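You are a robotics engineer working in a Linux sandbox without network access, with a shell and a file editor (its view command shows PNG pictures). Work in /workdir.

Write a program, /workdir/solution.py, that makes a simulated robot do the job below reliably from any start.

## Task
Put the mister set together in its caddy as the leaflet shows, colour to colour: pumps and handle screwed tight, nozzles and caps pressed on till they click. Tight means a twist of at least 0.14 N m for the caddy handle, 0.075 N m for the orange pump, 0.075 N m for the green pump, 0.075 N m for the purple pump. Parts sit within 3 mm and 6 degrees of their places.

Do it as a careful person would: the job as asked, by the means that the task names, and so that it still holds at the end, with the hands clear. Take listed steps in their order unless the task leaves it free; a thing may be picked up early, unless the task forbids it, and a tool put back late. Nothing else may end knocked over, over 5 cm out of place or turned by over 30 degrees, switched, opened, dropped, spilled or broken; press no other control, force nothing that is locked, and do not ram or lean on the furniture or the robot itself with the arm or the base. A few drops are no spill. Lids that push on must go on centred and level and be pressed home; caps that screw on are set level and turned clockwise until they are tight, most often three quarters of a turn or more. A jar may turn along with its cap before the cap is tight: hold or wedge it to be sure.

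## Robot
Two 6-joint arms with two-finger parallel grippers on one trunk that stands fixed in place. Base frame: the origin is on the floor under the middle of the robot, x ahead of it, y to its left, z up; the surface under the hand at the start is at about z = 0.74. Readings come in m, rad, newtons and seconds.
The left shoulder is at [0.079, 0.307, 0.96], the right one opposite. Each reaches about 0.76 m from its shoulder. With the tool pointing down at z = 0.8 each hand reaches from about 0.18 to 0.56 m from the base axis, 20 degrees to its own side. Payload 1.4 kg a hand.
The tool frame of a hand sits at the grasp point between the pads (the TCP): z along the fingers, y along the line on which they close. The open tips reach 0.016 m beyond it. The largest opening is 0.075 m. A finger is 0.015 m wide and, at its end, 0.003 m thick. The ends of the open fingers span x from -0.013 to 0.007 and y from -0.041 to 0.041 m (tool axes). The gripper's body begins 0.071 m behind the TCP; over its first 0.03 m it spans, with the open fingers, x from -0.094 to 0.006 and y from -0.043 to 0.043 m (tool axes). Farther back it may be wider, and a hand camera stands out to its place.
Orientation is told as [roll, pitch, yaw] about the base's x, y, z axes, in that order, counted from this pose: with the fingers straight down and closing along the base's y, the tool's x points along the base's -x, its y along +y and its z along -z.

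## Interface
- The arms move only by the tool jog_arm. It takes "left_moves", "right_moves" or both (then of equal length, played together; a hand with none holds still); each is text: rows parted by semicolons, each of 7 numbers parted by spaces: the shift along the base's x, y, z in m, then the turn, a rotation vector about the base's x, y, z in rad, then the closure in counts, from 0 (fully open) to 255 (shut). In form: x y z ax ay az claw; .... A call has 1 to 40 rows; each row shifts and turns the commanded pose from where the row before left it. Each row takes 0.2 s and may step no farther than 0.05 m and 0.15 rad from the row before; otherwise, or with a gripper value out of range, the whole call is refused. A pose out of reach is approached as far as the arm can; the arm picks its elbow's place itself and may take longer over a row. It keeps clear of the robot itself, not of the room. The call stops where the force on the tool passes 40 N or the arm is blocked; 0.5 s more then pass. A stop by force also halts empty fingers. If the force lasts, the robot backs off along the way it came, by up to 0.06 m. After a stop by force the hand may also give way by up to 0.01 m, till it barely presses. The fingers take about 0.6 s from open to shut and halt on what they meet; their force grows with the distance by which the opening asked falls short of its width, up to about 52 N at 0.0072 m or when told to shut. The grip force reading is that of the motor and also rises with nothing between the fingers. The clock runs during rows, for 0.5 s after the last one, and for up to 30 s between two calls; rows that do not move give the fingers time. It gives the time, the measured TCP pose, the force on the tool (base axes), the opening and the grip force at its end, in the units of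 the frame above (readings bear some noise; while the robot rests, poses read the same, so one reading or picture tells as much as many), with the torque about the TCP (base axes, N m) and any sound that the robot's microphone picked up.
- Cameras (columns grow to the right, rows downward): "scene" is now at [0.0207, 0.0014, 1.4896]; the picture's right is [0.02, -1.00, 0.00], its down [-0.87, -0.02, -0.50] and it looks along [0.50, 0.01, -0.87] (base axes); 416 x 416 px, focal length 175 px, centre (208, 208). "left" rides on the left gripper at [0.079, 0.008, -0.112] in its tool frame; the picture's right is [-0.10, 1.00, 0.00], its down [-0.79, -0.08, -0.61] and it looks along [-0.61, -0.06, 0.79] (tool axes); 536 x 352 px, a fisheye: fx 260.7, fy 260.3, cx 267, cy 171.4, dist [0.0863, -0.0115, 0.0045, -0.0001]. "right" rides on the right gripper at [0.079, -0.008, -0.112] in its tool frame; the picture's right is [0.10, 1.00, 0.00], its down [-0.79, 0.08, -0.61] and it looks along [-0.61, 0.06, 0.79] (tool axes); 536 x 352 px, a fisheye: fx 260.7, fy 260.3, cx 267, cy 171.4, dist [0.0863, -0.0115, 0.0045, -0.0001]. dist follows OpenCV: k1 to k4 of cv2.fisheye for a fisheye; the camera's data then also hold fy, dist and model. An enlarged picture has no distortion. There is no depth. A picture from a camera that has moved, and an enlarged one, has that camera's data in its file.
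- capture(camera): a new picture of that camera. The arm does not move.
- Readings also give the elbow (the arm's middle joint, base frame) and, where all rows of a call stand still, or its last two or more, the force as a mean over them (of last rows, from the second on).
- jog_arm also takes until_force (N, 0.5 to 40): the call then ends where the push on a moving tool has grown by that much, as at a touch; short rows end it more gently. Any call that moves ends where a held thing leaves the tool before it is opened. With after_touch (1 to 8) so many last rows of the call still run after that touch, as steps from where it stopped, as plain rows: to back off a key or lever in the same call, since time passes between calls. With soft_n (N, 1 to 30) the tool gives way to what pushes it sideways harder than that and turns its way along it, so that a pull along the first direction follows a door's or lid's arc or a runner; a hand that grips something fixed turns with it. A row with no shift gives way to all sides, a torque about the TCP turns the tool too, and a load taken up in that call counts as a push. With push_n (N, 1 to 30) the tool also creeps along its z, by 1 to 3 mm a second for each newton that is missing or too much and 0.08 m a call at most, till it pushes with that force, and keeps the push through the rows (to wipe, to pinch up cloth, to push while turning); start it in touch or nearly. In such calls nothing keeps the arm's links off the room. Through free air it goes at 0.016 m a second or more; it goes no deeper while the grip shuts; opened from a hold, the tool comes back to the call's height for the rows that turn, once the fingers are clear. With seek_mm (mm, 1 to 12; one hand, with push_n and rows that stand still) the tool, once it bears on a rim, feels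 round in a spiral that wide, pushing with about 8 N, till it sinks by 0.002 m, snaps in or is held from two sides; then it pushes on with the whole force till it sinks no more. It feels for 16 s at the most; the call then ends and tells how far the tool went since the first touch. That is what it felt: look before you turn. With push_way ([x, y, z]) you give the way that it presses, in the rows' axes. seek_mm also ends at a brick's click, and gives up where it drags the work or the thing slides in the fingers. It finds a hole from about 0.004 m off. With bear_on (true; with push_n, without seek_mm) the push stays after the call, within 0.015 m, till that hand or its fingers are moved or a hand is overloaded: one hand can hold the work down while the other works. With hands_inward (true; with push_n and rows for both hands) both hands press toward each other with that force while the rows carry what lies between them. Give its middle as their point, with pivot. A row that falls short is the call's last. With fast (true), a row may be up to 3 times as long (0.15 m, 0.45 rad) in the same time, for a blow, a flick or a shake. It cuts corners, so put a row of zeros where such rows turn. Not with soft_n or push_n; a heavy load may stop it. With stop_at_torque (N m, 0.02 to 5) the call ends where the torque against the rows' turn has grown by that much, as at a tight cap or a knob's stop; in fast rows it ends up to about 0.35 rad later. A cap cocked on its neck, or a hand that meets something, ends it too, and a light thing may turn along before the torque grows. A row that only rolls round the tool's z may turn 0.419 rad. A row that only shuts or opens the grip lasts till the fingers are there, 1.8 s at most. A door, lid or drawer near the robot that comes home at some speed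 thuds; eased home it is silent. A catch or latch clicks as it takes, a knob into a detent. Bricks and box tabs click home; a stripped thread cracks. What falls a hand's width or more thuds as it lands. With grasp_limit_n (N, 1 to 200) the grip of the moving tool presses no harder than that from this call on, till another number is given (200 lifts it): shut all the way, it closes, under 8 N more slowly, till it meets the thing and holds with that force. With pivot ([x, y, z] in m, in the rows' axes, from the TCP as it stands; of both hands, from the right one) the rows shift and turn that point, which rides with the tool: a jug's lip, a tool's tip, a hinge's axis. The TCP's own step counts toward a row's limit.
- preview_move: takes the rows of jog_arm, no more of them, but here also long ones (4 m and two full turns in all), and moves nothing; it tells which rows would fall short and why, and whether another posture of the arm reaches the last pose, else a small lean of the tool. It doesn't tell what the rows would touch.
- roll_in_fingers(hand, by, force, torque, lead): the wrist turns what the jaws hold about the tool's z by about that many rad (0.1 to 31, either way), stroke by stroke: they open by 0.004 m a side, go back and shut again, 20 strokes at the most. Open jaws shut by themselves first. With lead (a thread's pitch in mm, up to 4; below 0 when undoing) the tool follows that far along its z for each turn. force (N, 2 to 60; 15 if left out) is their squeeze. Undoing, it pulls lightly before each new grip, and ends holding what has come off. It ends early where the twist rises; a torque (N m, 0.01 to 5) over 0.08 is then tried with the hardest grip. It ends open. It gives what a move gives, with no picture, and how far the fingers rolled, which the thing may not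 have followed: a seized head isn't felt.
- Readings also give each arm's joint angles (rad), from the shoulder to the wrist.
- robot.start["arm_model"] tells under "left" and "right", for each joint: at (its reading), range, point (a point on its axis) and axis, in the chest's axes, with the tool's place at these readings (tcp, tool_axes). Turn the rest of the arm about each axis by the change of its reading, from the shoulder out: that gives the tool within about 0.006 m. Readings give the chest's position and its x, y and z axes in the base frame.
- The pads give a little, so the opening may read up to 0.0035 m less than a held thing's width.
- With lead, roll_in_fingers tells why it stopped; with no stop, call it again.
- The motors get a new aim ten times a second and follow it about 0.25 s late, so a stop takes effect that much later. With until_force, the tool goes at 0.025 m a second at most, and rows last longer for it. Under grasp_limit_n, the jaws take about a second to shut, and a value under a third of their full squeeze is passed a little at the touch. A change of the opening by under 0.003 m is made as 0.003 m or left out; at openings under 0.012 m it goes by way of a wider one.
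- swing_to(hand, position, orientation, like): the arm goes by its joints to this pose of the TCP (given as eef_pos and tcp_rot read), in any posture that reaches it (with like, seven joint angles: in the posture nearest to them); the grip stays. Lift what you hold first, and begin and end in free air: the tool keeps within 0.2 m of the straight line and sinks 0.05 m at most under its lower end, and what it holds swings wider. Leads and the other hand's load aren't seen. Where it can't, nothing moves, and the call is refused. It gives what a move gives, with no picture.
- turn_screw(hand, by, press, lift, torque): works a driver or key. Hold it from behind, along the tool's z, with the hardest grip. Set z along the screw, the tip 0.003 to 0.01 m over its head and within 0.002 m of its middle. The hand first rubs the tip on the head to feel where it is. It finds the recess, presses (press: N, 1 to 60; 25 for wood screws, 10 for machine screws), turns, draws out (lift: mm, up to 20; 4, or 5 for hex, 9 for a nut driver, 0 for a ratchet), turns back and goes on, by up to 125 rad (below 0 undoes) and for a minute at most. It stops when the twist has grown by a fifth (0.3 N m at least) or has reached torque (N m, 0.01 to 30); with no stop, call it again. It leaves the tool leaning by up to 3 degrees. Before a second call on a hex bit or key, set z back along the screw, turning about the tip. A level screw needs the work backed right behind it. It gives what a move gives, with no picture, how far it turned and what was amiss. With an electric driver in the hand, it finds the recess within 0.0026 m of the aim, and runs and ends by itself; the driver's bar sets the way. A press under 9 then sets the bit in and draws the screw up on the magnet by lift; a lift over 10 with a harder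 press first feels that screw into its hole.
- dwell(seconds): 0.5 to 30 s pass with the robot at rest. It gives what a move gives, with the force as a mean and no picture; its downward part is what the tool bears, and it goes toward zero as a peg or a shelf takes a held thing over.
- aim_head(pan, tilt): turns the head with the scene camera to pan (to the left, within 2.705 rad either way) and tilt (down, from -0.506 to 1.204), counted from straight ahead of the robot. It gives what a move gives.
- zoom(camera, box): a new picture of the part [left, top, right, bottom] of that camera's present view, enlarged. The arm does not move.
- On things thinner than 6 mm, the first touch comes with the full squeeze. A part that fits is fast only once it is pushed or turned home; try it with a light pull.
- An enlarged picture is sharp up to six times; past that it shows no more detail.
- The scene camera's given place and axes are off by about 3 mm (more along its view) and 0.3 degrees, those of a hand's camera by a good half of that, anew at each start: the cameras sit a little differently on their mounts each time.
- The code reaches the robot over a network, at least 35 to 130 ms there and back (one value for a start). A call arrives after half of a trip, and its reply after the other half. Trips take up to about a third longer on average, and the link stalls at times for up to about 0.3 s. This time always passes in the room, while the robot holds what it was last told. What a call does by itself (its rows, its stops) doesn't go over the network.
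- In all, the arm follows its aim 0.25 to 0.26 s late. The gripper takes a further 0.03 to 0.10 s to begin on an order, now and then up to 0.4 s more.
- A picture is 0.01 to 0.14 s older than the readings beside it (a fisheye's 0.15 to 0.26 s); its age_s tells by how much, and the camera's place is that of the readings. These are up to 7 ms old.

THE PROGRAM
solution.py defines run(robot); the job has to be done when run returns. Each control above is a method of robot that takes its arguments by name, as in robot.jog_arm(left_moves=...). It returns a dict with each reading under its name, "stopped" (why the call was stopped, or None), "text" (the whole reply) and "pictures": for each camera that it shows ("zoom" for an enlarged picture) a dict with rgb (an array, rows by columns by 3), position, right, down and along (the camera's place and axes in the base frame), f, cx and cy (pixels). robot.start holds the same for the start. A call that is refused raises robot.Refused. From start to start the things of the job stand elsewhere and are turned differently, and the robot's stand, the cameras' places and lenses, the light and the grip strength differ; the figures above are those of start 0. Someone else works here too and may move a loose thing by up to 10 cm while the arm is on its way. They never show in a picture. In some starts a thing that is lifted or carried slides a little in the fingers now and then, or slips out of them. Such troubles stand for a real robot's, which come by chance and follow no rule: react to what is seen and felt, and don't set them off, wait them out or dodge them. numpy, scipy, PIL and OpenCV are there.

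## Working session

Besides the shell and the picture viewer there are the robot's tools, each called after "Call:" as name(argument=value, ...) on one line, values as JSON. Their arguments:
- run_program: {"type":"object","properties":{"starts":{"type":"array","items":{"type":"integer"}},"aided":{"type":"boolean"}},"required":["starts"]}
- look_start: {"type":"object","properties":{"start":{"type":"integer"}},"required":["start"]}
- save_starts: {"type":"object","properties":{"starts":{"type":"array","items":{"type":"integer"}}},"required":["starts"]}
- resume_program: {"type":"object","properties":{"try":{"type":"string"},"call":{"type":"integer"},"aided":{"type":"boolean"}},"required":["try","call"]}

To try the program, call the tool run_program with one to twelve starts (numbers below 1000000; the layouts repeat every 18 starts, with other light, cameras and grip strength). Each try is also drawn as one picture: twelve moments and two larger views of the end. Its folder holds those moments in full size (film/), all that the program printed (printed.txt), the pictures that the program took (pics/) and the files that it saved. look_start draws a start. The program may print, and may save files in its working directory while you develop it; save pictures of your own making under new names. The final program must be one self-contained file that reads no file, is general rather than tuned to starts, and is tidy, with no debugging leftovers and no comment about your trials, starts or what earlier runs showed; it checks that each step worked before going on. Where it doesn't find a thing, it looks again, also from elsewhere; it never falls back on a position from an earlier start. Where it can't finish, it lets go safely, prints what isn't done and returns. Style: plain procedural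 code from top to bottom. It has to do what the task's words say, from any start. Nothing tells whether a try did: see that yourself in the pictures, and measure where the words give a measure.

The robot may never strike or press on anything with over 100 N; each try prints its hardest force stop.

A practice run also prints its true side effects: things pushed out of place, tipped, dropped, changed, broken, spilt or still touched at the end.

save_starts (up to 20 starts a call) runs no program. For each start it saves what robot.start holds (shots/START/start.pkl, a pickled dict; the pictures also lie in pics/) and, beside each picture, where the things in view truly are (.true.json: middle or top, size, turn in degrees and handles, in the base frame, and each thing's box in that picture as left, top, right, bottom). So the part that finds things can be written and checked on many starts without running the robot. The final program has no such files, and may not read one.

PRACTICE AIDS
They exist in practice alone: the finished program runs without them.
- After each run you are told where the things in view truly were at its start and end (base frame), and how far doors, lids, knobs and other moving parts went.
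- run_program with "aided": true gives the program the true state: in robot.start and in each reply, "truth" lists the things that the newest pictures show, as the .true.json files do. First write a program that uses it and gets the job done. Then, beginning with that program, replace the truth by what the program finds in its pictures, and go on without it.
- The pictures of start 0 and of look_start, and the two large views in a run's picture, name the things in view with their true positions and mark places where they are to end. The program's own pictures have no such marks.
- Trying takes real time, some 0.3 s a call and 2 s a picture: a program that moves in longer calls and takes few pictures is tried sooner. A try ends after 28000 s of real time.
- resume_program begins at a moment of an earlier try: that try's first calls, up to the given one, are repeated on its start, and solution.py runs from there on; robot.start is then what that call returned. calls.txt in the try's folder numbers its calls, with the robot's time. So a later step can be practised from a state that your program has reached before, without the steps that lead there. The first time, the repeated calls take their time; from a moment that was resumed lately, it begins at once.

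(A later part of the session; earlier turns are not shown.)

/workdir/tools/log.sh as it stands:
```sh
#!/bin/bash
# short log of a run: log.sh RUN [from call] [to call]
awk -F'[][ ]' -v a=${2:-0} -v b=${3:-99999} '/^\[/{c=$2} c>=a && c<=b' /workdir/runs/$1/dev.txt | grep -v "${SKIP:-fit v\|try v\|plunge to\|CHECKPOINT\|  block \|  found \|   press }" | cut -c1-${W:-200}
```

```bash
cd /workdir
grep -n "TROUBLE" runs/053_start*/dev.txt | cut -c1-250; a=$(grep -n "CHECKPOINT purple_nozzle" runs/053_start187/dev.txt | head -1 | sed 's/.*call //'); SKIP='CHECKPOINT\|  block \|fit v.* s ' W=200 bash tools/log.sh 053_start187 $a $((a+110)) | grep -v "reach miss" | head -150; grep -c True tmp/mv2.txt; grep False tmp/mv2.txt
```

```text
runs/053_start181/dev.txt:269:[321 582s] TROUBLE the fingers have missed the purple pump ['attempt', 'put_in', 'put_in', 'screw', 'screw_pump', 'stroke_once']
runs/053_start184/dev.txt:199:[134 218s] TROUBLE no clear way for the left arm ['attempt', 'put_in', 'put_in', 'pick', 'grasp', 'hover_at', 'travel']
runs/053_start187/dev.txt:562:[699 1282s] TROUBLE the seat of the purple nozzle does not show ['attempt', 'put_in', 'put_in', 'set_on_seat', 'enter', 'press_on', 'comes_free', 'seen_on_seat']
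runs/053_start187/dev.txt:896:[1092 1895s] TROUBLE the left arm stopped: stopped in row 16 (left hand): the held thing left the tool; the commanded pose is now the measured one ['attempt', 'put_in', 'put_in', 'screw', 'screw_handle', 'stroke_once', '
runs/053_start188/dev.txt:214:[245 419s] TROUBLE no clear way for the left arm ['attempt', 'put_in', 'put_in', 'pick', 'grasp', 'hover_at', 'travel']
[669 1238s]  plan purple nozzle left lean -30 span 14 roll 0.00 open 34 grasp 0.8 total 2.1
[673 1250s]   fit v108 l nozzle 0.94 n82 [ 0.3 -1.8 -0.1] [-0. -0. -0.]
[679 1257s]   fit v109 l nozzle 1.00 n67 [0.  0.1 0.7] [-0.2 -0.3  0. ]
[679 1257s]  put: cost 1.4 seat [ 0. -0.  1.]
[682 1262s]   fit v110 l caddy 1.00 n88 [-0.6 -0.   0.1] [ 0.  0. -0.]
[683 1262s]   fit v111 l nozzle 1.00 n22 [ 0. -0.  0.] [ 0. -0.  0.]
[683 1262s]   fit v111 l bottle+pump 0.93 n122 [ 0.7 -1.  -0.1] [0.2 0.2 0. ]
[683 1262s]   attempt purple nozzle 0 correction 0.0 0.0
[684 1265s]    plunge to 20.7 miss [-1.5  -1.09  0.26] trim [0. 0. 0.]
[685 1268s]    plunge to 13.7 miss [-0.5  -1.18 -0.57] trim [ 1.5   1.09 -0.26]
[686 1268s]   fit v112 l nozzle 0.93 n28 [0.  0.1 0. ] [-0.1 -0.  -0. ]
[686 1268s]   fit v112 l bottle+pump 0.96 n158 [ 1.3 -1.1 -0.7] [0.3 0.4 0. ]
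[687 1270s]    plunge to 12.1 miss [ 0.36 -0.07 -0.28] trim [1.9  2.04 0.2 ]
[688 1273s]    plunge to 6.0 miss [ 2.67 -0.58  3.16] trim [1.72 2.07 0.34]
[691 1275s]   fit v113 l nozzle 0.96 n28 [-0. -0.  0.] [-0.1 -0.   0. ]
[691 1275s]   fit v113 l bottle+pump 0.93 n208 [-4.9  3.1  1.5] [-0.8 -2.2 -0. ]
[691 1275s]    seen height 6.7 beyond -1.6 across 0.4 dep 26
[692 1277s]    press 3 [1.6, -1.2, 8.5] height 7.2
[693 1278s]    press 6 [-0.7, -0.3, 11.4] height 5.8
[694 1279s]    press 9 [-2.9, 1.2, 12.2] height 4.0
[695 1279s]   fit v114 l nozzle 0.97 n31 [-0. -0. -0.] [-0.1 -0.   0. ]
[695 1279s]   fit v114 l bottle+pump 0.96 n206 [ 2.5  0.2 -3.7] [ 0.2 -0.1  0. ]
[695 1279s]    seen height 6.3 beyond -2.2 across 0.4 dep 30
[697 1280s]   fit v115 l nozzle 1.00 n28 [0.  0.  0.1] [-0. -0.  0.]
[697 1280s]   fit v115 l bottle+pump 0.94 n207 [-0.6  1.   0.1] [ 0.1 -0.2 -0. ]
[697 1280s]    seen height 6.3 beyond -2.3 across 0.4 dep 29
[699 1282s]   fit v116 l nozzle 1.00 n26 [-0. -0.  0.] [-0. -0.  0.]
[699 1282s]   fit v116 l bottle+pump 0.45 n220 [ 1.7 -0.7  4.8] [ 1.4  2.3 -0. ]
[699 1282s] TROUBLE the seat of the purple nozzle does not show ['attempt', 'put_in', 'put_in', 'set_on_seat', 'enter', 'press_on', 'comes_free', 'seen_on_seat']
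[714 1295s]  plan orange nozzle right lean -30 span 14 roll 0.00 open 34 grasp 0.8 total 2.8
[718 1303s]   fit v118 r nozzle 0.99 n83 [ 1.1 -0.6 -0.1] [ 0.  0. -0.]
[724 1310s]   fit v119 r nozzle 1.00 n75 [-0.  -0.3  0.1] [ 0.2 -0.3  0. ]
[724 1310s]  put: cost 2.3 seat [-0.01  0.02  1.  ]
[727 1315s]   fit v120 r caddy 1.00 n142 [-0.6  1.5 -0.2] [-0.  -0.  -0.2]
[728 1315s]   fit v121 r nozzle 1.00 n23 [0. 0. 0.] [ 0. -0. -0.]
[728 1315s]   fit v121 r bottle+pump 0.92 n123 [ 1.4 -0.3 -0.2] [-0.1  0.1 -0. ]
[728 1315s]   attempt orange nozzle 0 correction 0.0 0.0
[729 1318s]    plunge to 20.7 miss [-1.67  1.71 -0.99] trim [0. 0. 0.]
[730 1321s]    plunge to 13.7 miss [-0.05  0.83  0.83] trim [ 1.67 -1.71  0.99]
[731 1321s]   fit v122 r nozzle 1.00 n31 [-0.  0.  0.] [ 0.1 -0.  -0. ]
[731 1321s]   fit v122 r bottle+pump 0.89 n157 [ 2.1 -1.5 -0.4] [-0.5  0.3 -0. ]
[732 1323s]    plunge to 12.1 miss [-1.25 -1.08 -3.26] trim [ 1.71 -2.38  0.33]
[733 1326s]    plunge to 12.1 miss [-0.5  -0.22 -1.65] trim [ 2.34 -1.83  1.96]
[734 1329s]    plunge to 6.0 miss [-0.07 -0.34  3.08] trim [ 2.59 -1.72  2.78]
[737 1331s]   fit v123 r nozzle 1.00 n33 [-0. -0. -0.] [-0. -0.  0.]
[737 1331s]   fit v123 r bottle+pump 0.92 n209 [ 0.1  0.9 -0.7] [-0.6  0.7  0. ]
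[737 1331s]    seen height 7.8 beyond 0.4 across 0.2 dep 31
[738 1332s]    press 3 [-2.0, -1.1, 5.9] height 4.9
[739 1333s]    press 6 [0.7, 0.0, 7.3] height 3.9
[740 1334s]    press 9 [-0.2, 0.5, 9.5] height 2.1
[741 1334s]   fit v124 r nozzle 1.00 n35 [-0.  -0.   0.1] [ 0.2 -0.1 -0. ]
[741 1334s]   fit v124 r bottle+pump 0.93 n207 [ 2.4  0.9 -2.8] [-0.6  0.3  0. ]
[741 1334s]    seen height 5.4 beyond -3.8 across 0.1 dep 31
[742 1336s]    press 12 [0.0, 0.4, 13.0] height 0.6
[743 1336s]   ROBOT jog_arm ['heard: snap']
[743 1337s]    press 15 [-0.6, -0.7, 15.2] height -4.8
[749 1342s]   fit v125 r bottle+pump 0.90 n158 [ 1.  -0.6  0.2] [-0.5  0.3 -0. ]
[749 1342s]   fit v125 r nozzle 0.86 n71 [-0.  -0.1  0.6] [ 0.8 -0.6 -0. ]
[749 1342s]   fit v125 r nozzle 0.54 n71 [ 0.3 -0.1 -3.9] [ 0.5  0.2 -0. ]
[749 1342s]   inspect orange nozzle off [-0.02 -0.08  0.6 ] tilt 0.4 share 0.86
[749 1342s] DONE orange nozzle (array([-32., -45.,  92.]), 0, [0.537, 0.056, 0.76], 9.0) cpu 73
[749 1342s]  plan green nozzle left lean -40 span 14 roll 0.00 open 34 grasp 1.4 total 3.5
[754 1359s]   fit v126 l nozzle 0.85 n80 [ 2.6 -1.  -0.3] [ 0. -0. -0.]
[760 1367s]   fit v127 l nozzle 1.00 n68 [-0.  -0.   0.3] [ 0.1 -0.4  0. ]
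[760 1367s]  put: cost 2.1 seat [-0. -0.  1.]
[763 1371s]   fit v128 l caddy 0.99 n120 [ 1.5 -1.1 -1.1] [-0.  -0.   0.2]
[764 1371s]   fit v129 l nozzle 1.00 n22 [-0.   0.1  0. ] [-0. -0.  0.]
[764 1371s]   fit v129 l bottle+pump 0.91 n117 [ 1.  -0.7 -0. ] [0.2 0.3 0. ]
[764 1371s]   attempt green nozzle 0 correction 0.0 0.0
[765 1374s]    plunge to 20.7 miss [-2.21 -0.97  0.  ] trim [0. 0. 0.]
[766 1377s]    plunge to 13.7 miss [ 0.73 -0.12 -1.  ] trim [ 2.21  0.97 -0.  ]
[767 1377s]   fit v130 l nozzle 1.00 n28 [-0. -0. -0.] [ 0.1 -0.1  0. ]
[767 1377s]   fit v130 l bottle+pump 0.93 n149 [ 0.6 -1.  -0.2] [ 0.2  0.4 -0. ]
[768 1379s]    plunge to 12.1 miss [-1.3   1.34  0.47] trim [1.63 1.07 0.8 ]
[769 1382s]    plunge to 12.1 miss [ 0.2   0.65 -0.68] trim [2.29 0.4  0.56]
[770 1384s]    plunge to 12.1 miss [1.23 0.02 0.14] trim [2.19 0.07 0.9 ]
[771 1386s]    plunge to 12.1 miss [-0.3   0.91 -1.6 ] trim [1.57 0.06 0.83]
[772 1389s]    plunge to 12.1 miss [0.54 0.34 0.99] trim [ 1.72 -0.39  1.63]
[773 1391s]    plunge to 6.0 miss [ 1.67 -0.17  2.63] trim [ 1.45 -0.57  1.14]
[776 1394s]   fit v131 l nozzle 1.00 n31 [-0.1  0.   0. ] [-0.1 -0.1  0. ]
[776 1394s]   fit v131 l bottle+pump 0.87 n212 [ 1.9 -2.4  0.8] [1.3 1.8 0. ]
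[776 1394s]    seen height 7.5 beyond -0.0 across 0.0 dep 23
[777 1395s]    press 3 [-0.4, 0.5, 7.2] height 5.0
[778 1396s]    press 6 [-0.7, 1.6, 9.5] height 3.4
[779 1397s]    press 9 [-0.5, -0.5, 11.9] height 1.6
576
1 green pump [ 0.84 -0.35] False 0.5
1 orange nozzle [ 0.73 -0.31] False 2.0
```

```bash
cd /workdir && SKIP='CHECKPOINT\|  block \|fit v.* s ' W=200 bash tools/log.sh 053_start187 785 880 | grep -v "reach miss" | head -90; SKIP='CHECKPOINT\|  block \|fit v.* s ' W=260 bash tools/log.sh 053_start187 1060 1140 | head -50; grep -n "purple cap\|purple nozzle" runs/053_start187/dev.txt | grep DONE
```

```text
[790 1408s]   fit v133 l bottle+pump 0.90 n143 [ 0.1 -1.1  0.4] [ 0.2  0.4 -0. ]
[790 1408s]   fit v133 l nozzle 0.74 n65 [-0.  -0.2 -0. ] [-0.1  1.8  0. ]
[790 1408s]   fit v133 l nozzle 0.49 n66 [ 0.2 -0.1 -3.8] [0.3 0.  0. ]
[790 1408s]   inspect green nozzle off [-0.   -0.18 -0.02] tilt 2.1 share 0.74
[790 1408s] DONE green nozzle (array([-45.,  33.,  92.]), 0, [0.537, 0.056, 0.76], 9.0) cpu 75
[790 1408s]  plan purple nozzle left lean -30 span 14 roll 0.00 open 34 grasp 0.8 total 2.4
[794 1413s]   fit v134 l bottle+pump 0.94 n156 [-0.3 -1.1  0.3] [0.2 0.3 0. ]
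[794 1413s]   fit v134 l nozzle 0.88 n67 [-0.1  0.1  3.4] [-0.6  1.9 -0. ]
[794 1413s]   inspect purple nozzle off [-0.06  0.09  7.13] tilt 2.2 share 0.88
[799 1420s]   fit v135 l nozzle 0.97 n35 [-0.   0.1  0.6] [ 0.2 -2.7  0. ]
[799 1420s]   fit v135 l bottle+pump 0.96 n210 [ 0.9 -0.1  1.4] [-0.1  0.5 -0. ]
[799 1420s]    seen height 7.2 beyond -0.6 across -0.1 dep 29
[800 1421s]    press 3 [2.6, -0.4, 3.8] height 6.7
[801 1422s]    press 6 [-0.4, 0.9, 5.1] height 4.5
[802 1423s]    press 9 [-3.0, 1.1, 7.6] height 2.9
[803 1423s]   fit v136 l nozzle 0.97 n39 [-0.1 -0.1 -0. ] [ 0.4 -2.2  0. ]
[803 1423s]   fit v136 l bottle+pump 0.96 n208 [ 2.7 -1.  -2. ] [0.4 0.2 0. ]
[803 1423s]    seen height 6.2 beyond -2.3 across -0.1 dep 30
[804 1425s]    press 12 [1.2, 0.0, 11.9] height 0.9
[805 1426s]    press 15 [1.7, 0.2, 14.5] height -1.0
[806 1427s]    press 18 [2.0, -1.1, 16.8] height -3.1
[807 1428s]    press 21 [2.5, 0.0, 18.7] height -5.7
[808 1429s]    press 24 [0.5, 0.2, 23.0] height -7.3
[809 1431s]    press 27 [2.0, -0.1, 23.6] height -14.0
[810 1431s]   ROBOT jog_arm ['heard: snap']
[815 1437s]   fit v137 l bottle+pump 0.93 n155 [-0.6  0.1  0.9] [0.2 0.2 0. ]
[815 1437s]   fit v137 l nozzle 0.88 n66 [-0.   0.   1.3] [-0.7  1.8  0. ]
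[815 1437s]   fit v137 l nozzle 0.65 n66 [ 0.2 -0.2 -4.7] [-1.4  1.3  0. ]
[815 1437s]   inspect purple nozzle off [-0.    0.03  1.32] tilt 2.1 share 0.88
[815 1437s] DONE purple nozzle (array([32., 45., 94.]), 10, [0.537, 0.056, 0.76], 9.0) cpu 76
[824 1443s]  plan purple cap left lean -40 span 27 roll 0.00 open 47 grasp 1.4 total 3.6
[828 1451s]   fit v139 l cap 0.92 n126 [-0.1  0.6 -0.3] [-0.1  0.   0. ]
[834 1459s]   fit v140 l cap 0.85 n158 [ 0.1 -0.   0.6] [-0.7 -1.2 -0. ]
[834 1459s]  put: cost 2.1 seat [-0.  0.  1.]
[837 1464s]   fit v141 l caddy 1.00 n32 [ 0.9 -0.1 -0.5] [-0.   0.  -0.1]
[838 1464s]   fit v142 l cap 1.00 n55 [0.1 0.1 0. ] [-0.1 -0.2  0. ]
[838 1464s]   fit v142 l bottle+pump+nozzle 0.86 n113 [ 0.9 -0.3 -0.1] [ 0.1  0.3 -0. ]
[838 1464s]   attempt purple cap 0 correction 0.0 0.0
[839 1466s]    plunge to 35.0 miss [0.15 3.98 0.45] trim [0. 0. 0.]
[840 1469s]    plunge to 28.0 miss [-1.34 -0.1  -0.89] trim [-0.15 -3.98 -0.45]
[841 1469s]   fit v143 l cap 0.95 n65 [ 0.1 -0.1 -0.1] [-0.1 -0.4  0. ]
[841 1469s]   fit v143 l bottle+pump+nozzle 0.87 n135 [ 0.7 -1.  -0.1] [0.  0.4 0. ]
[842 1471s]    plunge to 12.8 miss [-0.29 -1.22 -0.6 ] trim [ 0.92 -3.9   0.27]
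[843 1474s]    plunge to 12.8 miss [ 0.43 -1.78  0.46] trim [ 1.06 -3.29  0.57]
[844 1476s]    plunge to 12.8 miss [ 0.62 -1.75  1.54] trim [ 0.84 -2.4   0.34]
[845 1478s]    plunge to 12.8 miss [-0.11 -1.45 -1.14] trim [ 0.53 -1.52 -0.43]
[846 1481s]    plunge to 12.8 miss [-0.75 -1.18  0.12] trim [ 0.59 -0.8   0.14]
[847 1483s]    plunge to 6.8 miss [ 0.14 -1.45  1.3 ] trim [ 0.97 -0.21  0.08]
[850 1486s]   fit v144 l cap 0.72 n85 [-0.3  0.3 -0.4] [ 0.  -0.4  0. ]
[850 1486s]   fit v144 l cap 0.77 n91 [-2.5  0.3 -0.7] [-0.  -5.9 -0. ]
[850 1486s]   fit v144 l cap 0.77 n88 [0.4 0.2 7. ] [-0.9 -1.1 -0. ]
[850 1486s]   fit v144 l cap 0.77 n91 [-2.5  0.3 -0.7] [ 0.  -1.9 -0. ]
[850 1486s]   fit v144 l cap 0.62 n93 [-1.6  0.3  8.8] [0.9 3.7 0. ]
[850 1486s]   fit v144 l cap 0.84 n89 [-0.4  0.2 -2.3] [-1.  -8.1 -0. ]
[850 1486s]   fit v144 l cap 0.78 n90 [0.4 0.1 6.7] [-0.6 -3.9  0. ]
[850 1486s]   fit v144 l cap 0.77 n91 [-2.5  0.3 -0.7] [-0.  2. -0.]
[850 1486s]   fit v144 l cap 0.78 n92 [-2.3  0.3  9.4] [-0.1  2.  -0. ]
[850 1486s]   fit v144 l cap 0.58 n92 [-1.1  0.7 -0.8] [-0.4 -1.9  0. ]
[850 1486s]   fit v144 l cap 0.65 n100 [-0.5  0.8  6.7] [-0.3  6.1  0.1]
[850 1486s]   fit v144 l cap 0.78 n91 [-2.6  0.3 -0.7] [ 0.   8.4 -0. ]
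[850 1486s]   fit v144 l cap 0.82 n92 [-1.9  0.4  9.5] [-0.4  8.2 -0.1]
[850 1486s]   fit v144 l cap 0.76 n84 [-0.7  0.3 -0.3] [ -0.1 -17.1   0. ]
[850 1486s]   fit v144 l cap 0.72 n99 [-1.   0.7  6.4] [-0.3 -0.2  0.1]
[850 1486s]   fit v144 l cap 0.80 n91 [-2.6  0.3 -0.7] [-0.2 19.3 -0.1]
[850 1486s]   fit v144 l cap 0.68 n68 [1.5 0.2 2.2] [-1.7 -1.7 -0.8]
[850 1486s]   fit v144 l cap 0.68 n94 [ 0.8 -0.1 -3.6] [ 0.2 -9.4 -0.1]
[850 1486s]   fit v144 l cap 0.59 n94 [-1.1  0.7  6.5] [-0.1 -8.   0.1]
[850 1486s]   fit v144 l cap 0.75 n67 [-0.8 -0.3 -3.6] [-0.3 17.5 -0.3]
[850 1486s]   fit v144 l cap 0.55 n91 [-2.   0.7  1.1] [-1.5  5.9 -1.6]
[850 1486s]   fit v144 l cap 0.44 n187 [-0.4  1.  -2.9] [ 0.8  3.  -0.9]
[850 1486s]   fit v144 l cap 0.58 n141 [-0.6  0.7  4.6] [-0.2 -9.9  0.2]
[850 1486s]   fit v144 l cap 0.42 n85 [ 1.8  1.8 -4.1] [ -0.1 -25.2  -0.5]
[850 1486s]   fit v144 l cap 0.61 n65 [-0.9  0.7 -0.4] [ 0.1  0.2 -0. ]
[850 1486s]   fit v144 l cap 0.49 n178 [ 0.1  0.5 -3.8] [ 0.2 -2.5 -0.5]
[850 1486s]   fit v144 l cap 0.52 n188 [1.  1.  5.5] [ 0.  -3.9  0.2]
[850 1486s]   fit v144 l bottle+pump+nozzle 0.89 n139 [ 3.8 -0.8  0.5] [0.8 2.4 0. ]
[850 1486s]    seen height 2.1 beyond -4.0 across 0.2 dep 27
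[851 1489s]    press 3 [2.1, -1.2, 3.1] height 0.0
[852 1490s]    press 6 [2.4, -0.1, 7.1] height -1.4
[853 1491s]    press 9 [1.6, -1.1, 10.4] height -3.3
[854 1492s]    press 12 [1.2, -1.1, 13.7] height -4.7
[855 1494s]    press 15 [0.3, -0.4, 15.8] height -6.3
[856 1495s]    press 18 [-0.1, 0.4, 18.1] height -9.7
[857 1495s]   ROBOT jog_arm ['heard: snap']
[857 1496s]    press 21 [1.6, -1.0, 21.5] height -11.4
[863 1502s]   fit v145 l bottle+pump+nozzle 0.91 n107 [ 0.4 -0.1  0.4] [ 0.1  0.5 -0. ]
[863 1502s]   fit v145 l cap 0.96 n121 [-0.1 -0.   1.2] [-0.3  0.3  0. ]
[863 1502s]   fit v145 l cap 0.45 n122 [-0.  -0.  -2.9] [-0.7 -0.3  0. ]
[863 1502s]   inspect purple cap off [-0.11 -0.04  1.21] tilt 0.9 share 0.96
[863 1502s] DONE purple cap (array([32., 45., 92.]), 0, [0.537, 0.056, 0.76], 9.0) cpu 80
[1061 1833s]    stroke grip 26 push 8: turned 107 twist 0.110 None at [-0.29 -0.42 -4.41] F [-1.9, -0.6, 5.5]
[1068 1849s]    stroke grip 26 push 8: turned 107 twist 0.092 None at [-0.63 -0.93 -4.6 ] F [-3.1, 0.1, 6.7]
[1072 1856s]   fit v175 l caddy 1.00 n37 [-0.6  0.6 -0.5] [-0.  -0.   0.3]
[1072 1856s]   fit v175 l handle 0.94 n83 [-0.3 -0.2  0.3] [-0.1  0.4  0. ]
[1072 1856s]   inspect handle off [-0.34 -0.18  0.76] tilt 0.4 share 0.94
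[1076 1864s]    stroke grip 26 push 8: turned 107 twist 0.083 None at [-0.62 -0.4  -2.52] F [-4.1, 1.4, 7.3]
[1083 1875s]   ROBOT jog_arm ['stopped in row 7 (left hand): the torque grew by the amount asked; the commanded pose is now the measured one']
[1084 1879s]    stroke grip 26 push 8: turned 37 twist -0.087 stopped in row 7 (left hand): the torque grew by the amount asked; the commanded pose is now the measured one at [ 0.88 -0.86  0.55] F [0.5, 0.9, 0.5]
[1091 1887s]   ROBOT jog_arm ['stopped in row 16 (left hand): the held thing left the tool; the commanded pose is now the measured one']
[1092 1895s] TROUBLE the left arm stopped: stopped in row 16 (left hand): the held thing left the tool; the commanded pose is now the measured one ['attempt', 'put_in', 'put_in', 'screw', 'screw_handle', 'stroke_once', 'send']
[1104 1904s]  strokes handle left lean 40 sweep 108 cost 2.6
[1108 1913s]   fit v177 l caddy 1.00 n34 [-0.  -0.1 -0.4] [-0.  0.  0.]
[1109 1913s]   fit v178 l caddy 1.00 n29 [ 0.   0.  -0.4] [-0.  0.  0.]
[1109 1913s]   fit v178 l handle 0.93 n72 [-0.2 -0.1 -0.1] [-0.   0.1  0. ]
[1109 1913s]   inspect handle off [-0.22 -0.11 -0.03] tilt 0.1 share 0.93
[1111 1915s]   fit v179 l caddy 1.00 n37 [ 0.7  0.6 -0.7] [-0.   0.  -0.2]
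[1111 1915s]   fit v179 l handle 0.92 n89 [-0.5 -0.2  0.4] [-0.2  0.6  0. ]
[1111 1915s]   inspect handle off [-0.54 -0.2   0.46] tilt 0.6 share 0.92
[1115 1919s]   ROBOT jog_arm ['stopped in row 5 (left hand): the torque grew by the amount asked; the commanded pose is now the measured one']
[1116 1922s]    stroke grip 26 push 8: turned 16 twist -0.112 stopped in row 5 (left hand): the torque grew by the amount asked; the commanded pose is now the measured one at [-2.79 -0.2  -7.07] F [-2.5, 1.9, -1.0]
[1123 1929s]   ROBOT jog_arm ['stopped in row 5 (left hand): the torque grew by the amount asked; the commanded pose is now the measured one']
[1124 1932s]    stroke grip 26 push 8: turned 18 twist -0.350 stopped in row 5 (left hand): the torque grew by the amount asked; the commanded pose is now the measured one at [-2.28  2.82 -1.34] F [-3.6, 4.1, 0.3]
[1128 1936s]   fit v180 l caddy 0.90 n32 [-2.9 -5.2 -0.3] [0.  0.  3.3]
[1128 1936s]   fit v180 l handle 0.96 n90 [-0.6  0.   0.7] [-0.2  0.5 -0. ]
[1128 1936s]   inspect handle off [-0.56  0.01  0.7 ] tilt 0.6 share 0.96
[1131 1939s]   fit v181 l caddy 0.97 n36 [-0.7  0.1  0.4] [0.  0.  1.4]
[1131 1939s] DONE handle (array([ 0.,  0., 81.]), 0, [0.54, 0.062, 0.76], 14.0) cpu 91
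[1132 1945s] END cpu 91
677:[815 1437s] DONE purple nozzle (array([32., 45., 94.]), 10, [0.537, 0.056, 0.76], 9.0) cpu 76
750:[863 1502s] DONE purple cap (array([32., 45., 92.]), 0, [0.537, 0.056, 0.76], 9.0) cpu 80
```

```bash
cd /workdir && cat src/p2_motion.py src/p6_planning.py
```

```text
# ---------------------------------------------------------------- readings and motion

STIFFNESS = np.array([80.0, 80.0, 80.0, 10.5, 10.0, 10.0])         # N m per rad of each joint's servo
FRICTION_BAND = np.array([3.5, 11.0, 9.5, 6.0, 5.0, 6.0]) / 1000   # rad by which a moving joint trails its command
PLAY = 0.003
FULL_OPENING = 0.075


def read_pose(reading, hand):
    pose = shift(reading[hand + '_eef_pos'])
    pose[:3, :3] = Rotation.from_euler('xyz', reading[hand + '_tcp_rot']).as_matrix()
    return pose @ FINGERS_DOWN


def take_reading(reading):
    """Keep a reply: the motor angles, sharpened by the tool's pose, and the side on which each joint's play lies."""
    world['reading'] = reading
    for hand, arm in arms.items():
        q = np.array(reading[hand + '_joint angles'])[JOINTS]
        (pose, points, axes), seen = chain(arm, q), read_pose(reading, hand)
        weight = np.array([10.0, 10.0, 10.0, 2.0, 2.0, 2.0])
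        gap = np.r_[seen[:3, 3] - pose[:3, 3], rotation_vector(seen @ inverse(pose))] * weight
        slope = jacobian(points, axes, pose[:3, 3]) * weight
        q = q + np.linalg.solve(slope @ slope.T + np.eye(6), slope @ gap)
        arm['slack'] = np.clip(arm['slack'] + (q - arm.get('q', q)) / PLAY, -1, 1)
        arm['q'] = q
        arm['width'] = reading[hand + '_gripper_width']
        if arm['load']:
            things[arm['load']]['pose'] = tool_now(hand) @ arm['hold']
            arm['lost'] |= 'left the tool' in reading['text']
            arm['snapped'] |= 'snap' in reading['text'] or 'click' in reading['text']
    return reading


def relax(hand):
    """Set the command to where the arm is, after a move that ended early."""
    arm = arms[hand]
    arm['aim'] = np.clip(arm['q'], arm['range'][:, 0] + 0.02, arm['range'][:, 1] - 0.02)
    pose = arm['command'] = chain(arm, arm['aim'])[0]
    angles = Rotation.from_matrix((pose @ FINGERS_DOWN)[:3, :3]).as_euler('xyz')
    take_reading(world['robot'].swing_to(hand=hand, position=pose[:3, 3].tolist(), orientation=angles.tolist(),
                                         like=np.insert(arm['aim'], 2, 0.0).tolist()))


def send(hand, aims, **options):
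    """Command a list of motor angles, a row for each, splitting steps that would be too long."""
    arm = arms[hand]
    points = [arm['aim']]
    for aim in np.clip(aims, arm['range'][:, 0] + 0.012, arm['range'][:, 1] - 0.012):
        ends = chain(arm, np.array([points[-1], aim]))[0]
        size = max(length(ends[1, :3, 3] - ends[0, :3, 3]) / 0.044, length(rotation_vector(ends[1] @ inverse(ends[0]))) / 0.135,
                   np.abs(aim - points[-1]).max() / 0.2)
        points.extend(np.linspace(points[-1], aim, int(size) + 2)[1:])
    rows = []
    for pose in chain(arm, np.array(points[1:]))[0]:
        # The robot rounds its rows, so each row makes up for what the last one left over.
        move = np.round(pose[:3, 3] - arm['command'][:3, 3], 4)
        spin = np.round(rotation_vector(pose @ inverse(arm['command'])), 4)
        arm['command'] = shift(move) @ about(arm['command'][:3, 3], turn(spin)) @ arm['command']
        rows.append('%.4f %.4f %.4f %.4f %.4f %.4f %d' % (*move, *spin, arm['claw']))
    for first in range(0, len(rows), 40):
        reading = take_reading(world['robot'].jog_arm(**{hand + '_moves': ';'.join(rows[first:first + 40])}, **options))
        if reading['stopped'] or hand + ' hand out of reach' in reading['text']:
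            relax(hand)
            raise Stopped('the %s arm stopped: %s' % (hand, reading['stopped'] or 'out of reach'), reading)
    arm['aim'] = np.array(points[-1])
    return reading


def follow(hand, path, pace=1.0, learn=True, extra=0.0):
    """Move smoothly through motor angles, leading each joint by its friction. Pace 1 is about 0.17 m a second."""
    arm = arms[hand]
    corners = np.vstack([arm['q'], path])
    fine = np.vstack([np.linspace(a, b, 8, endpoint=False) for a, b in zip(corners, corners[1:])] + [corners[-1]])
    poses = chain(arm, fine)[0]
    cost = np.maximum(length(np.diff(poses[:, :3, 3], axis=0)) / 0.036,
                      length(rotation_vector(poses[1:] @ inverse(poses[:-1]))) / 0.115) / pace
    run_length = np.r_[0, np.cumsum(cost + 1e-9)]
    count = int(np.ceil(run_length[-1]))
    speeds = np.ones(1) if count < 2 else np.r_[0.5, np.ones(count - 1), 0.5, 0.2]
    marks = np.cumsum(speeds) / speeds.sum() * run_length[-1]
    points = np.array([np.interp(marks, run_length, fine[:, j]) for j in range(6)]).T
    way = np.clip(np.diff(np.vstack([arm['q'], points]), axis=0) / (0.001 * speeds[:, None]), -1, 1)
    before = arm['q']
    reading = send(hand, points + arm['band'] * way - arm['bias'] + extra)
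    if learn:
        miss = np.clip(arm['q'] - points[-1], -0.02, 0.02) * (np.abs(arm['q'] - before) > 0.01) * (np.abs(way[-1]) == 1)
        arm['bias'] = arm['bias'] + 0.25 * miss
        arm['band'] = np.clip(arm['band'] - 0.1 * miss * way[-1], 0.4 * FRICTION_BAND, 2.5 * FRICTION_BAND)
    return reading


def line(hand, start, goal):
    """Motor angles along the straight line between two poses."""
    count = int(max(length(goal[:3, 3] - start[:3, 3]) / 0.012, length(rotation_vector(goal @ inverse(start))) / 0.08)) + 1
    return motor_angles(hand, np.array([between(start, goal, (k + 1) / count) for k in range(count)]))


def glide(hand, goal, pace=0.5, **options):
    """Move the tool along a straight line to a pose."""
    path, room = line(hand, tool_now(hand), goal)
    if room[-1] < -0.035:
        raise Trouble('a pose is out of reach of the %s arm' % hand)
    return follow(hand, path, pace, **options)


def rest(hand, rows=1, **options):
    return send(hand, [arms[hand]['aim']] * rows, **options)


def open_to(hand, width):
    arms[hand]['claw'] = int(np.clip(round(255 * (1 - width / FULL_OPENING)), 0, 255))
    rest(hand, 2)


def shut_on(hand, span):
    """Whether the fingers stand as far apart as they would on something of this width."""
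    return abs(arms[hand]['width'] + 1.5 * MM - span) < 4.5 * MM


def squeeze(hand, force, span=None):
    """Shut the fingers with a limited force. Tells whether they stop at the width that is expected."""
    arms[hand]['claw'] = 255
    rest(hand, 4, grasp_limit_n=force)
    if span and not shut_on(hand, span):
        say('   width %.1f' % (arms[hand]['width'] * 1000))
        rest(hand, 4)
        say('   width %.1f' % (arms[hand]['width'] * 1000))
    return not span or shut_on(hand, span)


def descent(hand, goal, drop):
    """Motor angles straight down to a pose, 3 mm apart."""
    heights = np.linspace(drop, 0, int(round(drop / (3 * MM))) + 1)
    return motor_angles(hand, np.array([shift(UP * height) @ goal for height in heights]))[0]


def lead_down(hand, goal):
    """By how much the command must lead the joints against their friction on the way down to a pose."""
    path = descent(hand, goal, 12 * MM)
    return FRICTION_BAND * np.clip((path[-1] - path[0]) / 0.004, -1, 1) * [0, 1, 1, 1, 0, 0]


def plunge(hand, goal, drop, lead):
    """Rise above a pose and come straight down to it without a halt, so that no joint sticks."""
    path = descent(hand, goal, drop)
    return send(hand, [path[0] - lead, path[0] - lead, path[0] + lead / 2, *(path[1:] + lead)])


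def bearing(hand, q, point, force):
    """By how much the command must lead the motor angles q for a point of the tool to bear down with a force."""
    torque = jacobian(*chain(arms[hand], q)[1:], apply(tool_at(hand, q), point))[:, :3] @ (-UP * force)
    return torque * (1 / STIFFNESS + arms[hand]['errors'][6:12])


def sink(hand, depth, point, force):
    """Go on straight down from where the command stands, then bear down with a force at a point of the tool."""
    arm = arms[hand]
    start = tool_now(hand)
    depths = np.linspace(0, depth, int(abs(depth) / (2.5 * MM)) + 2)
    path = motor_angles(hand, np.array([shift(-UP * d) @ start for d in depths]))[0]
    aims = arm['aim'] + path[1:] - path[0]
    load = bearing(hand, path[-1], point, force)
    return send(hand, [*aims, *np.linspace(aims[-1], aims[-1] + load, int(force / 3) + 2)[1:]])


# ---------------------------------------------------------------- keeping clear of things

# The robot's plate, its arms' bases and its camera pole, as rounded boxes: low corner, high corner, rounding.
ROBOT_BODY = [((-0.2, -0.43, 0.79), (0.16, 0.43, 0.851), 0.01), ((0, 0, 0), (0, 0, 1.5), 0.04),
              ((0.06, 0.3, 0.8), (0.074, 0.3, 0.96), 0.056), ((0.06, -0.3, 0.8), (0.074, -0.3, 0.96), 0.056)]


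def hand_balls(width):
    """The gripper and its camera as balls (x, y, z, radius) in the tool's frame."""
    balls = []
    for height in np.array([-14.5, -10, -5, 1, 8, 16, 25, 35, 46, 57]) * MM:
        back, front, thick = (np.interp(height, FINGER[:, 0], FINGER[:, i]) for i in (1, 2, 3))
        for x in np.linspace(back + thick / 2, front - thick / 2, int((front - back) / max(thick, 5 * MM)) + 2):
            balls += [(x, side * (width + thick) / 2, -height, thick / 2) for side in (-1, 1)]
    balls += [(x, y, -0.079, 0.015) for x in np.linspace(-0.082, -0.006, 5) for y in np.linspace(-0.032, 0.032, 4)]
    balls += [(-0.045, 0, -height, 0.032) for height in (0.11, 0.135, 0.16, 0.185)]
    balls += [(x, 0.1 * x * side, -0.124, 0.007) for x in np.linspace(0, 0.065, 6) for side in (-1, 1)]
    balls += [(0.085, side * 0.008, -0.122, 0.017) for side in (-1, 1)]
    balls = np.array(balls)
    balls[:, 3] += 0.03 * (FINGER_TIP - balls[:, 2])
    return balls


def load_balls(kind, hold):
    """A held part as small balls in the tool's frame."""
    profile = SHAPES[kind]['profile']
    marks = np.vstack([np.linspace(a, b, int(length(b - a) / 0.008) + 2) for a, b in zip(profile, profile[1:])])
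    points = np.vstack([ring(UP * z, r, 1.0)[0][::1 if r > 0.005 else 3] for z, r in marks])
    return np.c_[apply(hold, points), np.zeros(len(points))]


def clearance(hand, q, balls, skip=(), floor=0.0, reach_out=0.06):
    """For each set of motor angles, the least gap from the arm and the balls to the things and to a floor at the table.

    Gaps wider than reach_out do not matter.
    """
    arm = arms[hand]
    q = np.atleast_2d(q)
    tools, (_, joints, axes) = tool_at(hand, q), chain(arm, q)
    outward = unit(joints[:, 4] - joints[:, 5] - ((joints[:, 4] - joints[:, 5]) * axes[:, 5]).sum(1)[:, None] * axes[:, 5])
    links = [joints[:, 4] + 0.028 * outward] + [joints[:, 3] + s * (joints[:, 2] - joints[:, 3]) for s in (0, 0.2, 0.4)]
    centres = np.concatenate([balls[:, :3] @ tools[:, :3, :3].transpose(0, 2, 1) + tools[:, None, :3, 3], np.stack(links, 1)], 1)
    radii = np.broadcast_to(np.r_[balls[:, 3], np.full(len(links), 0.042)], centres.shape[:2])
    gaps = np.minimum(centres[..., 2] - radii - world['table'] - floor, reach_out)
    for low, high, radius in ROBOT_BODY:
        near = centres[..., 0] - radii < high[0] + radius + 0.02
        outside = length(np.maximum(np.maximum(low - centres[near], centres[near] - high), 0)) - radius - radii[near]
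        gaps[near] = np.minimum(gaps[near], 3 * outside)
    span = (length(centres - tools[:, None, :3, 3]) + radii).max(1)
    for name, thing in things.items():
        if name not in skip and name != arm['load']:
            reach = thing['extent'] + reach_out
            near = np.zeros(gaps.shape, bool)
            some = length(tools[:, :3, 3] - middle_of(thing)) < span + reach
            near[some] = length(centres[some] - middle_of(thing)) - radii[some] < reach
            gaps[near] = np.minimum(gaps[near], distance_to(thing, centres[near]) - radii[near])
    return gaps.min(1)


def balls_now(hand):
    arm = arms[hand]
    balls = hand_balls(arm['width'])
    return np.vstack([balls, load_balls(things[arm['load']]['kind'], arm['hold'])]) if arm['load'] else balls


def raised(hand, q):
    """Motor angles above some others, with how much higher they are: straight up, or with the shoulder drawn back."""
    limits, heights = arms[hand]['range'], np.array([0.05, 0.1])
    straight, room = motor_angles(hand, np.array([shift(UP * height) @ tool_at(hand, q) for height in heights]))
    options = [(height, above) for height, above, spare in zip(heights, straight, room) if spare > 0.03 and np.abs(above - q).max() < 0.7]
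    low, high = np.minimum(limits[:, 0] + 0.05, q), np.maximum(limits[:, 1] - 0.05, q)
    return options + [(0.4 * angle, np.clip(q + angle * np.array([0, -1, 0, 1, 0, 0]), low, high))
                      for angle in (0, 0.08, 0.18, 0.3, 0.45, 0.65)]


def travel(hand, goal, margin=0.025, pace=1.0, anyway=False):
    """Go to motor angles by the lowest of some arched ways that stays high and keeps a margin from everything."""
    start, balls = arms[hand]['q'], balls_now(hand)
    arms[hand]['goal'] = tool_at(hand, goal)
    ends = clearance(hand, [start, goal], balls)
    cruise = world['table'] + (0.095 if 'handle' in things else 0.16)
    best = (-np.inf, -np.inf, None)
    for first, last in sorted(itertools.product(raised(hand, start), raised(hand, goal)), key=lambda pair: pair[0][0] + pair[1][0]):
        corners = [start, first[1], last[1], goal]
        path = np.vstack([np.linspace(a, b, int(np.abs(b - a).max() / 0.05) + 2) for a, b in zip(corners, corners[1:])])
        tools = tool_at(hand, path)
        gone, to_go = (length(tools[:, :3, 3] - tools[end, :3, 3]) for end in (0, -1))
        lowest = (tools[:, 2, :3] @ balls[:, :3].T).min(1) + tools[:, 2, 3]
        height = (lowest - np.minimum(cruise, np.minimum(lowest[0] + 0.4 * gone, lowest[-1] + 0.4 * to_go))).min()
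        spare = (clearance(hand, path, balls) - np.minimum(margin, np.minimum(ends[0] + 0.15 * gone, ends[1] + 0.15 * to_go))).min()
        best = max(best, (min(spare, -0.002), min(height, -0.008), corners[1:]), key=lambda way: way[:2])
        if best[:2] == (-0.002, -0.008):
            break
    if best[0] < -0.6 * margin and not anyway:
        raise Trouble('no clear way for the %s arm' % hand)
    return follow(hand, best[2], pace)


def park(hand):
    """Fold an arm out to its side, clear of the other arm and of the scene camera's view."""
    aside = heading(world['facing'][:, 0]) * (1 if hand == 'left' else -1)
    parked = np.array([-1.4 - max(aside, 0), 0.0, 1.6, 1.42, np.pi / 2, 0.0])
    if np.abs(parked - arms[hand]['q']).max() > 0.1:
        travel(hand, parked, 0.04, anyway=True)


def take_turn(hand):
    park(HANDS[1 - HANDS.index(hand)])


def viewpoint(hand, point, yaw, tilt, distance, lean=0.0):
    """The tool pose whose camera sees a point at a distance, just clear of the fingertips."""
    pose = turn(level(yaw) * lean) @ tool_pose([0, 0, 0], yaw, tilt)
    camera = pose @ arms[hand]['mount']
    return shift(point - apply(camera, unit(np.array([0, -0.33, 1])) * distance)) @ pose


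def azimuth_from(hand, point):
    return heading(point - arms[hand]['point'][0])


def viewpoints(hand, point, distances, margin):
    """Motor angles from which a hand's camera sees a point, and where the camera then is."""
    poses = np.array([viewpoint(hand, point, azimuth_from(hand, point) + yaw, tilt, distance, lean) for yaw, tilt, distance, lean in
                      itertools.product(np.linspace(-1.5, 1.5, 7), (-0.25, 0, 0.25, 0.5), distances, (-0.4, 0, 0.4))])
    options, room = motor_angles(hand, poses)
    usable = (room > 0.1) & (clearance(hand, options, hand_balls(FULL_OPENING)) > margin)
    return options[usable], (poses[usable] @ arms[hand]['mount'])[:, :3, 3]


def look_from(hand, q, point, radius):
    take_turn(hand)
    open_to(hand, FULL_OPENING)
    travel(hand, q, 0.04)
    rest(hand)
    return look(hand, point, radius)


def sight_caddy(hand, count):
    """Look at the caddy from postures that differ as much as they can, and calibrate on what is seen."""
    top = apply(things['caddy']['pose'], UP * CADDY_TOP)
    options, eyes = viewpoints(hand, top, (0.24, 0.3), 0.045)
    taken, reach, good = [np.zeros(6)], 0.035, 0
    while good < count and len(taken) <= min(len(options), good + 4):
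        novelty = length((options[:, None] - np.array(taken)) * [1, 1, 1, 1, 1.5, 0.5]).min(1)
        taken.append(options[np.argmax(novelty * unit(eyes - top)[:, 2] ** (100 * reach))])
        view = look_from(hand, taken[-1], top, 0.11 + reach)
        pose, share, covariance = fit_caddy(view, reach)
        if share > 0.7:
            note_sighting(hand, view, pose, covariance)
            calibrate()
            good, reach = good + 1, max(reach * 0.6, 0.008)
    if good < min(count - 2, len(options)):
        raise Trouble('the %s camera does not find the caddy' % hand)
```

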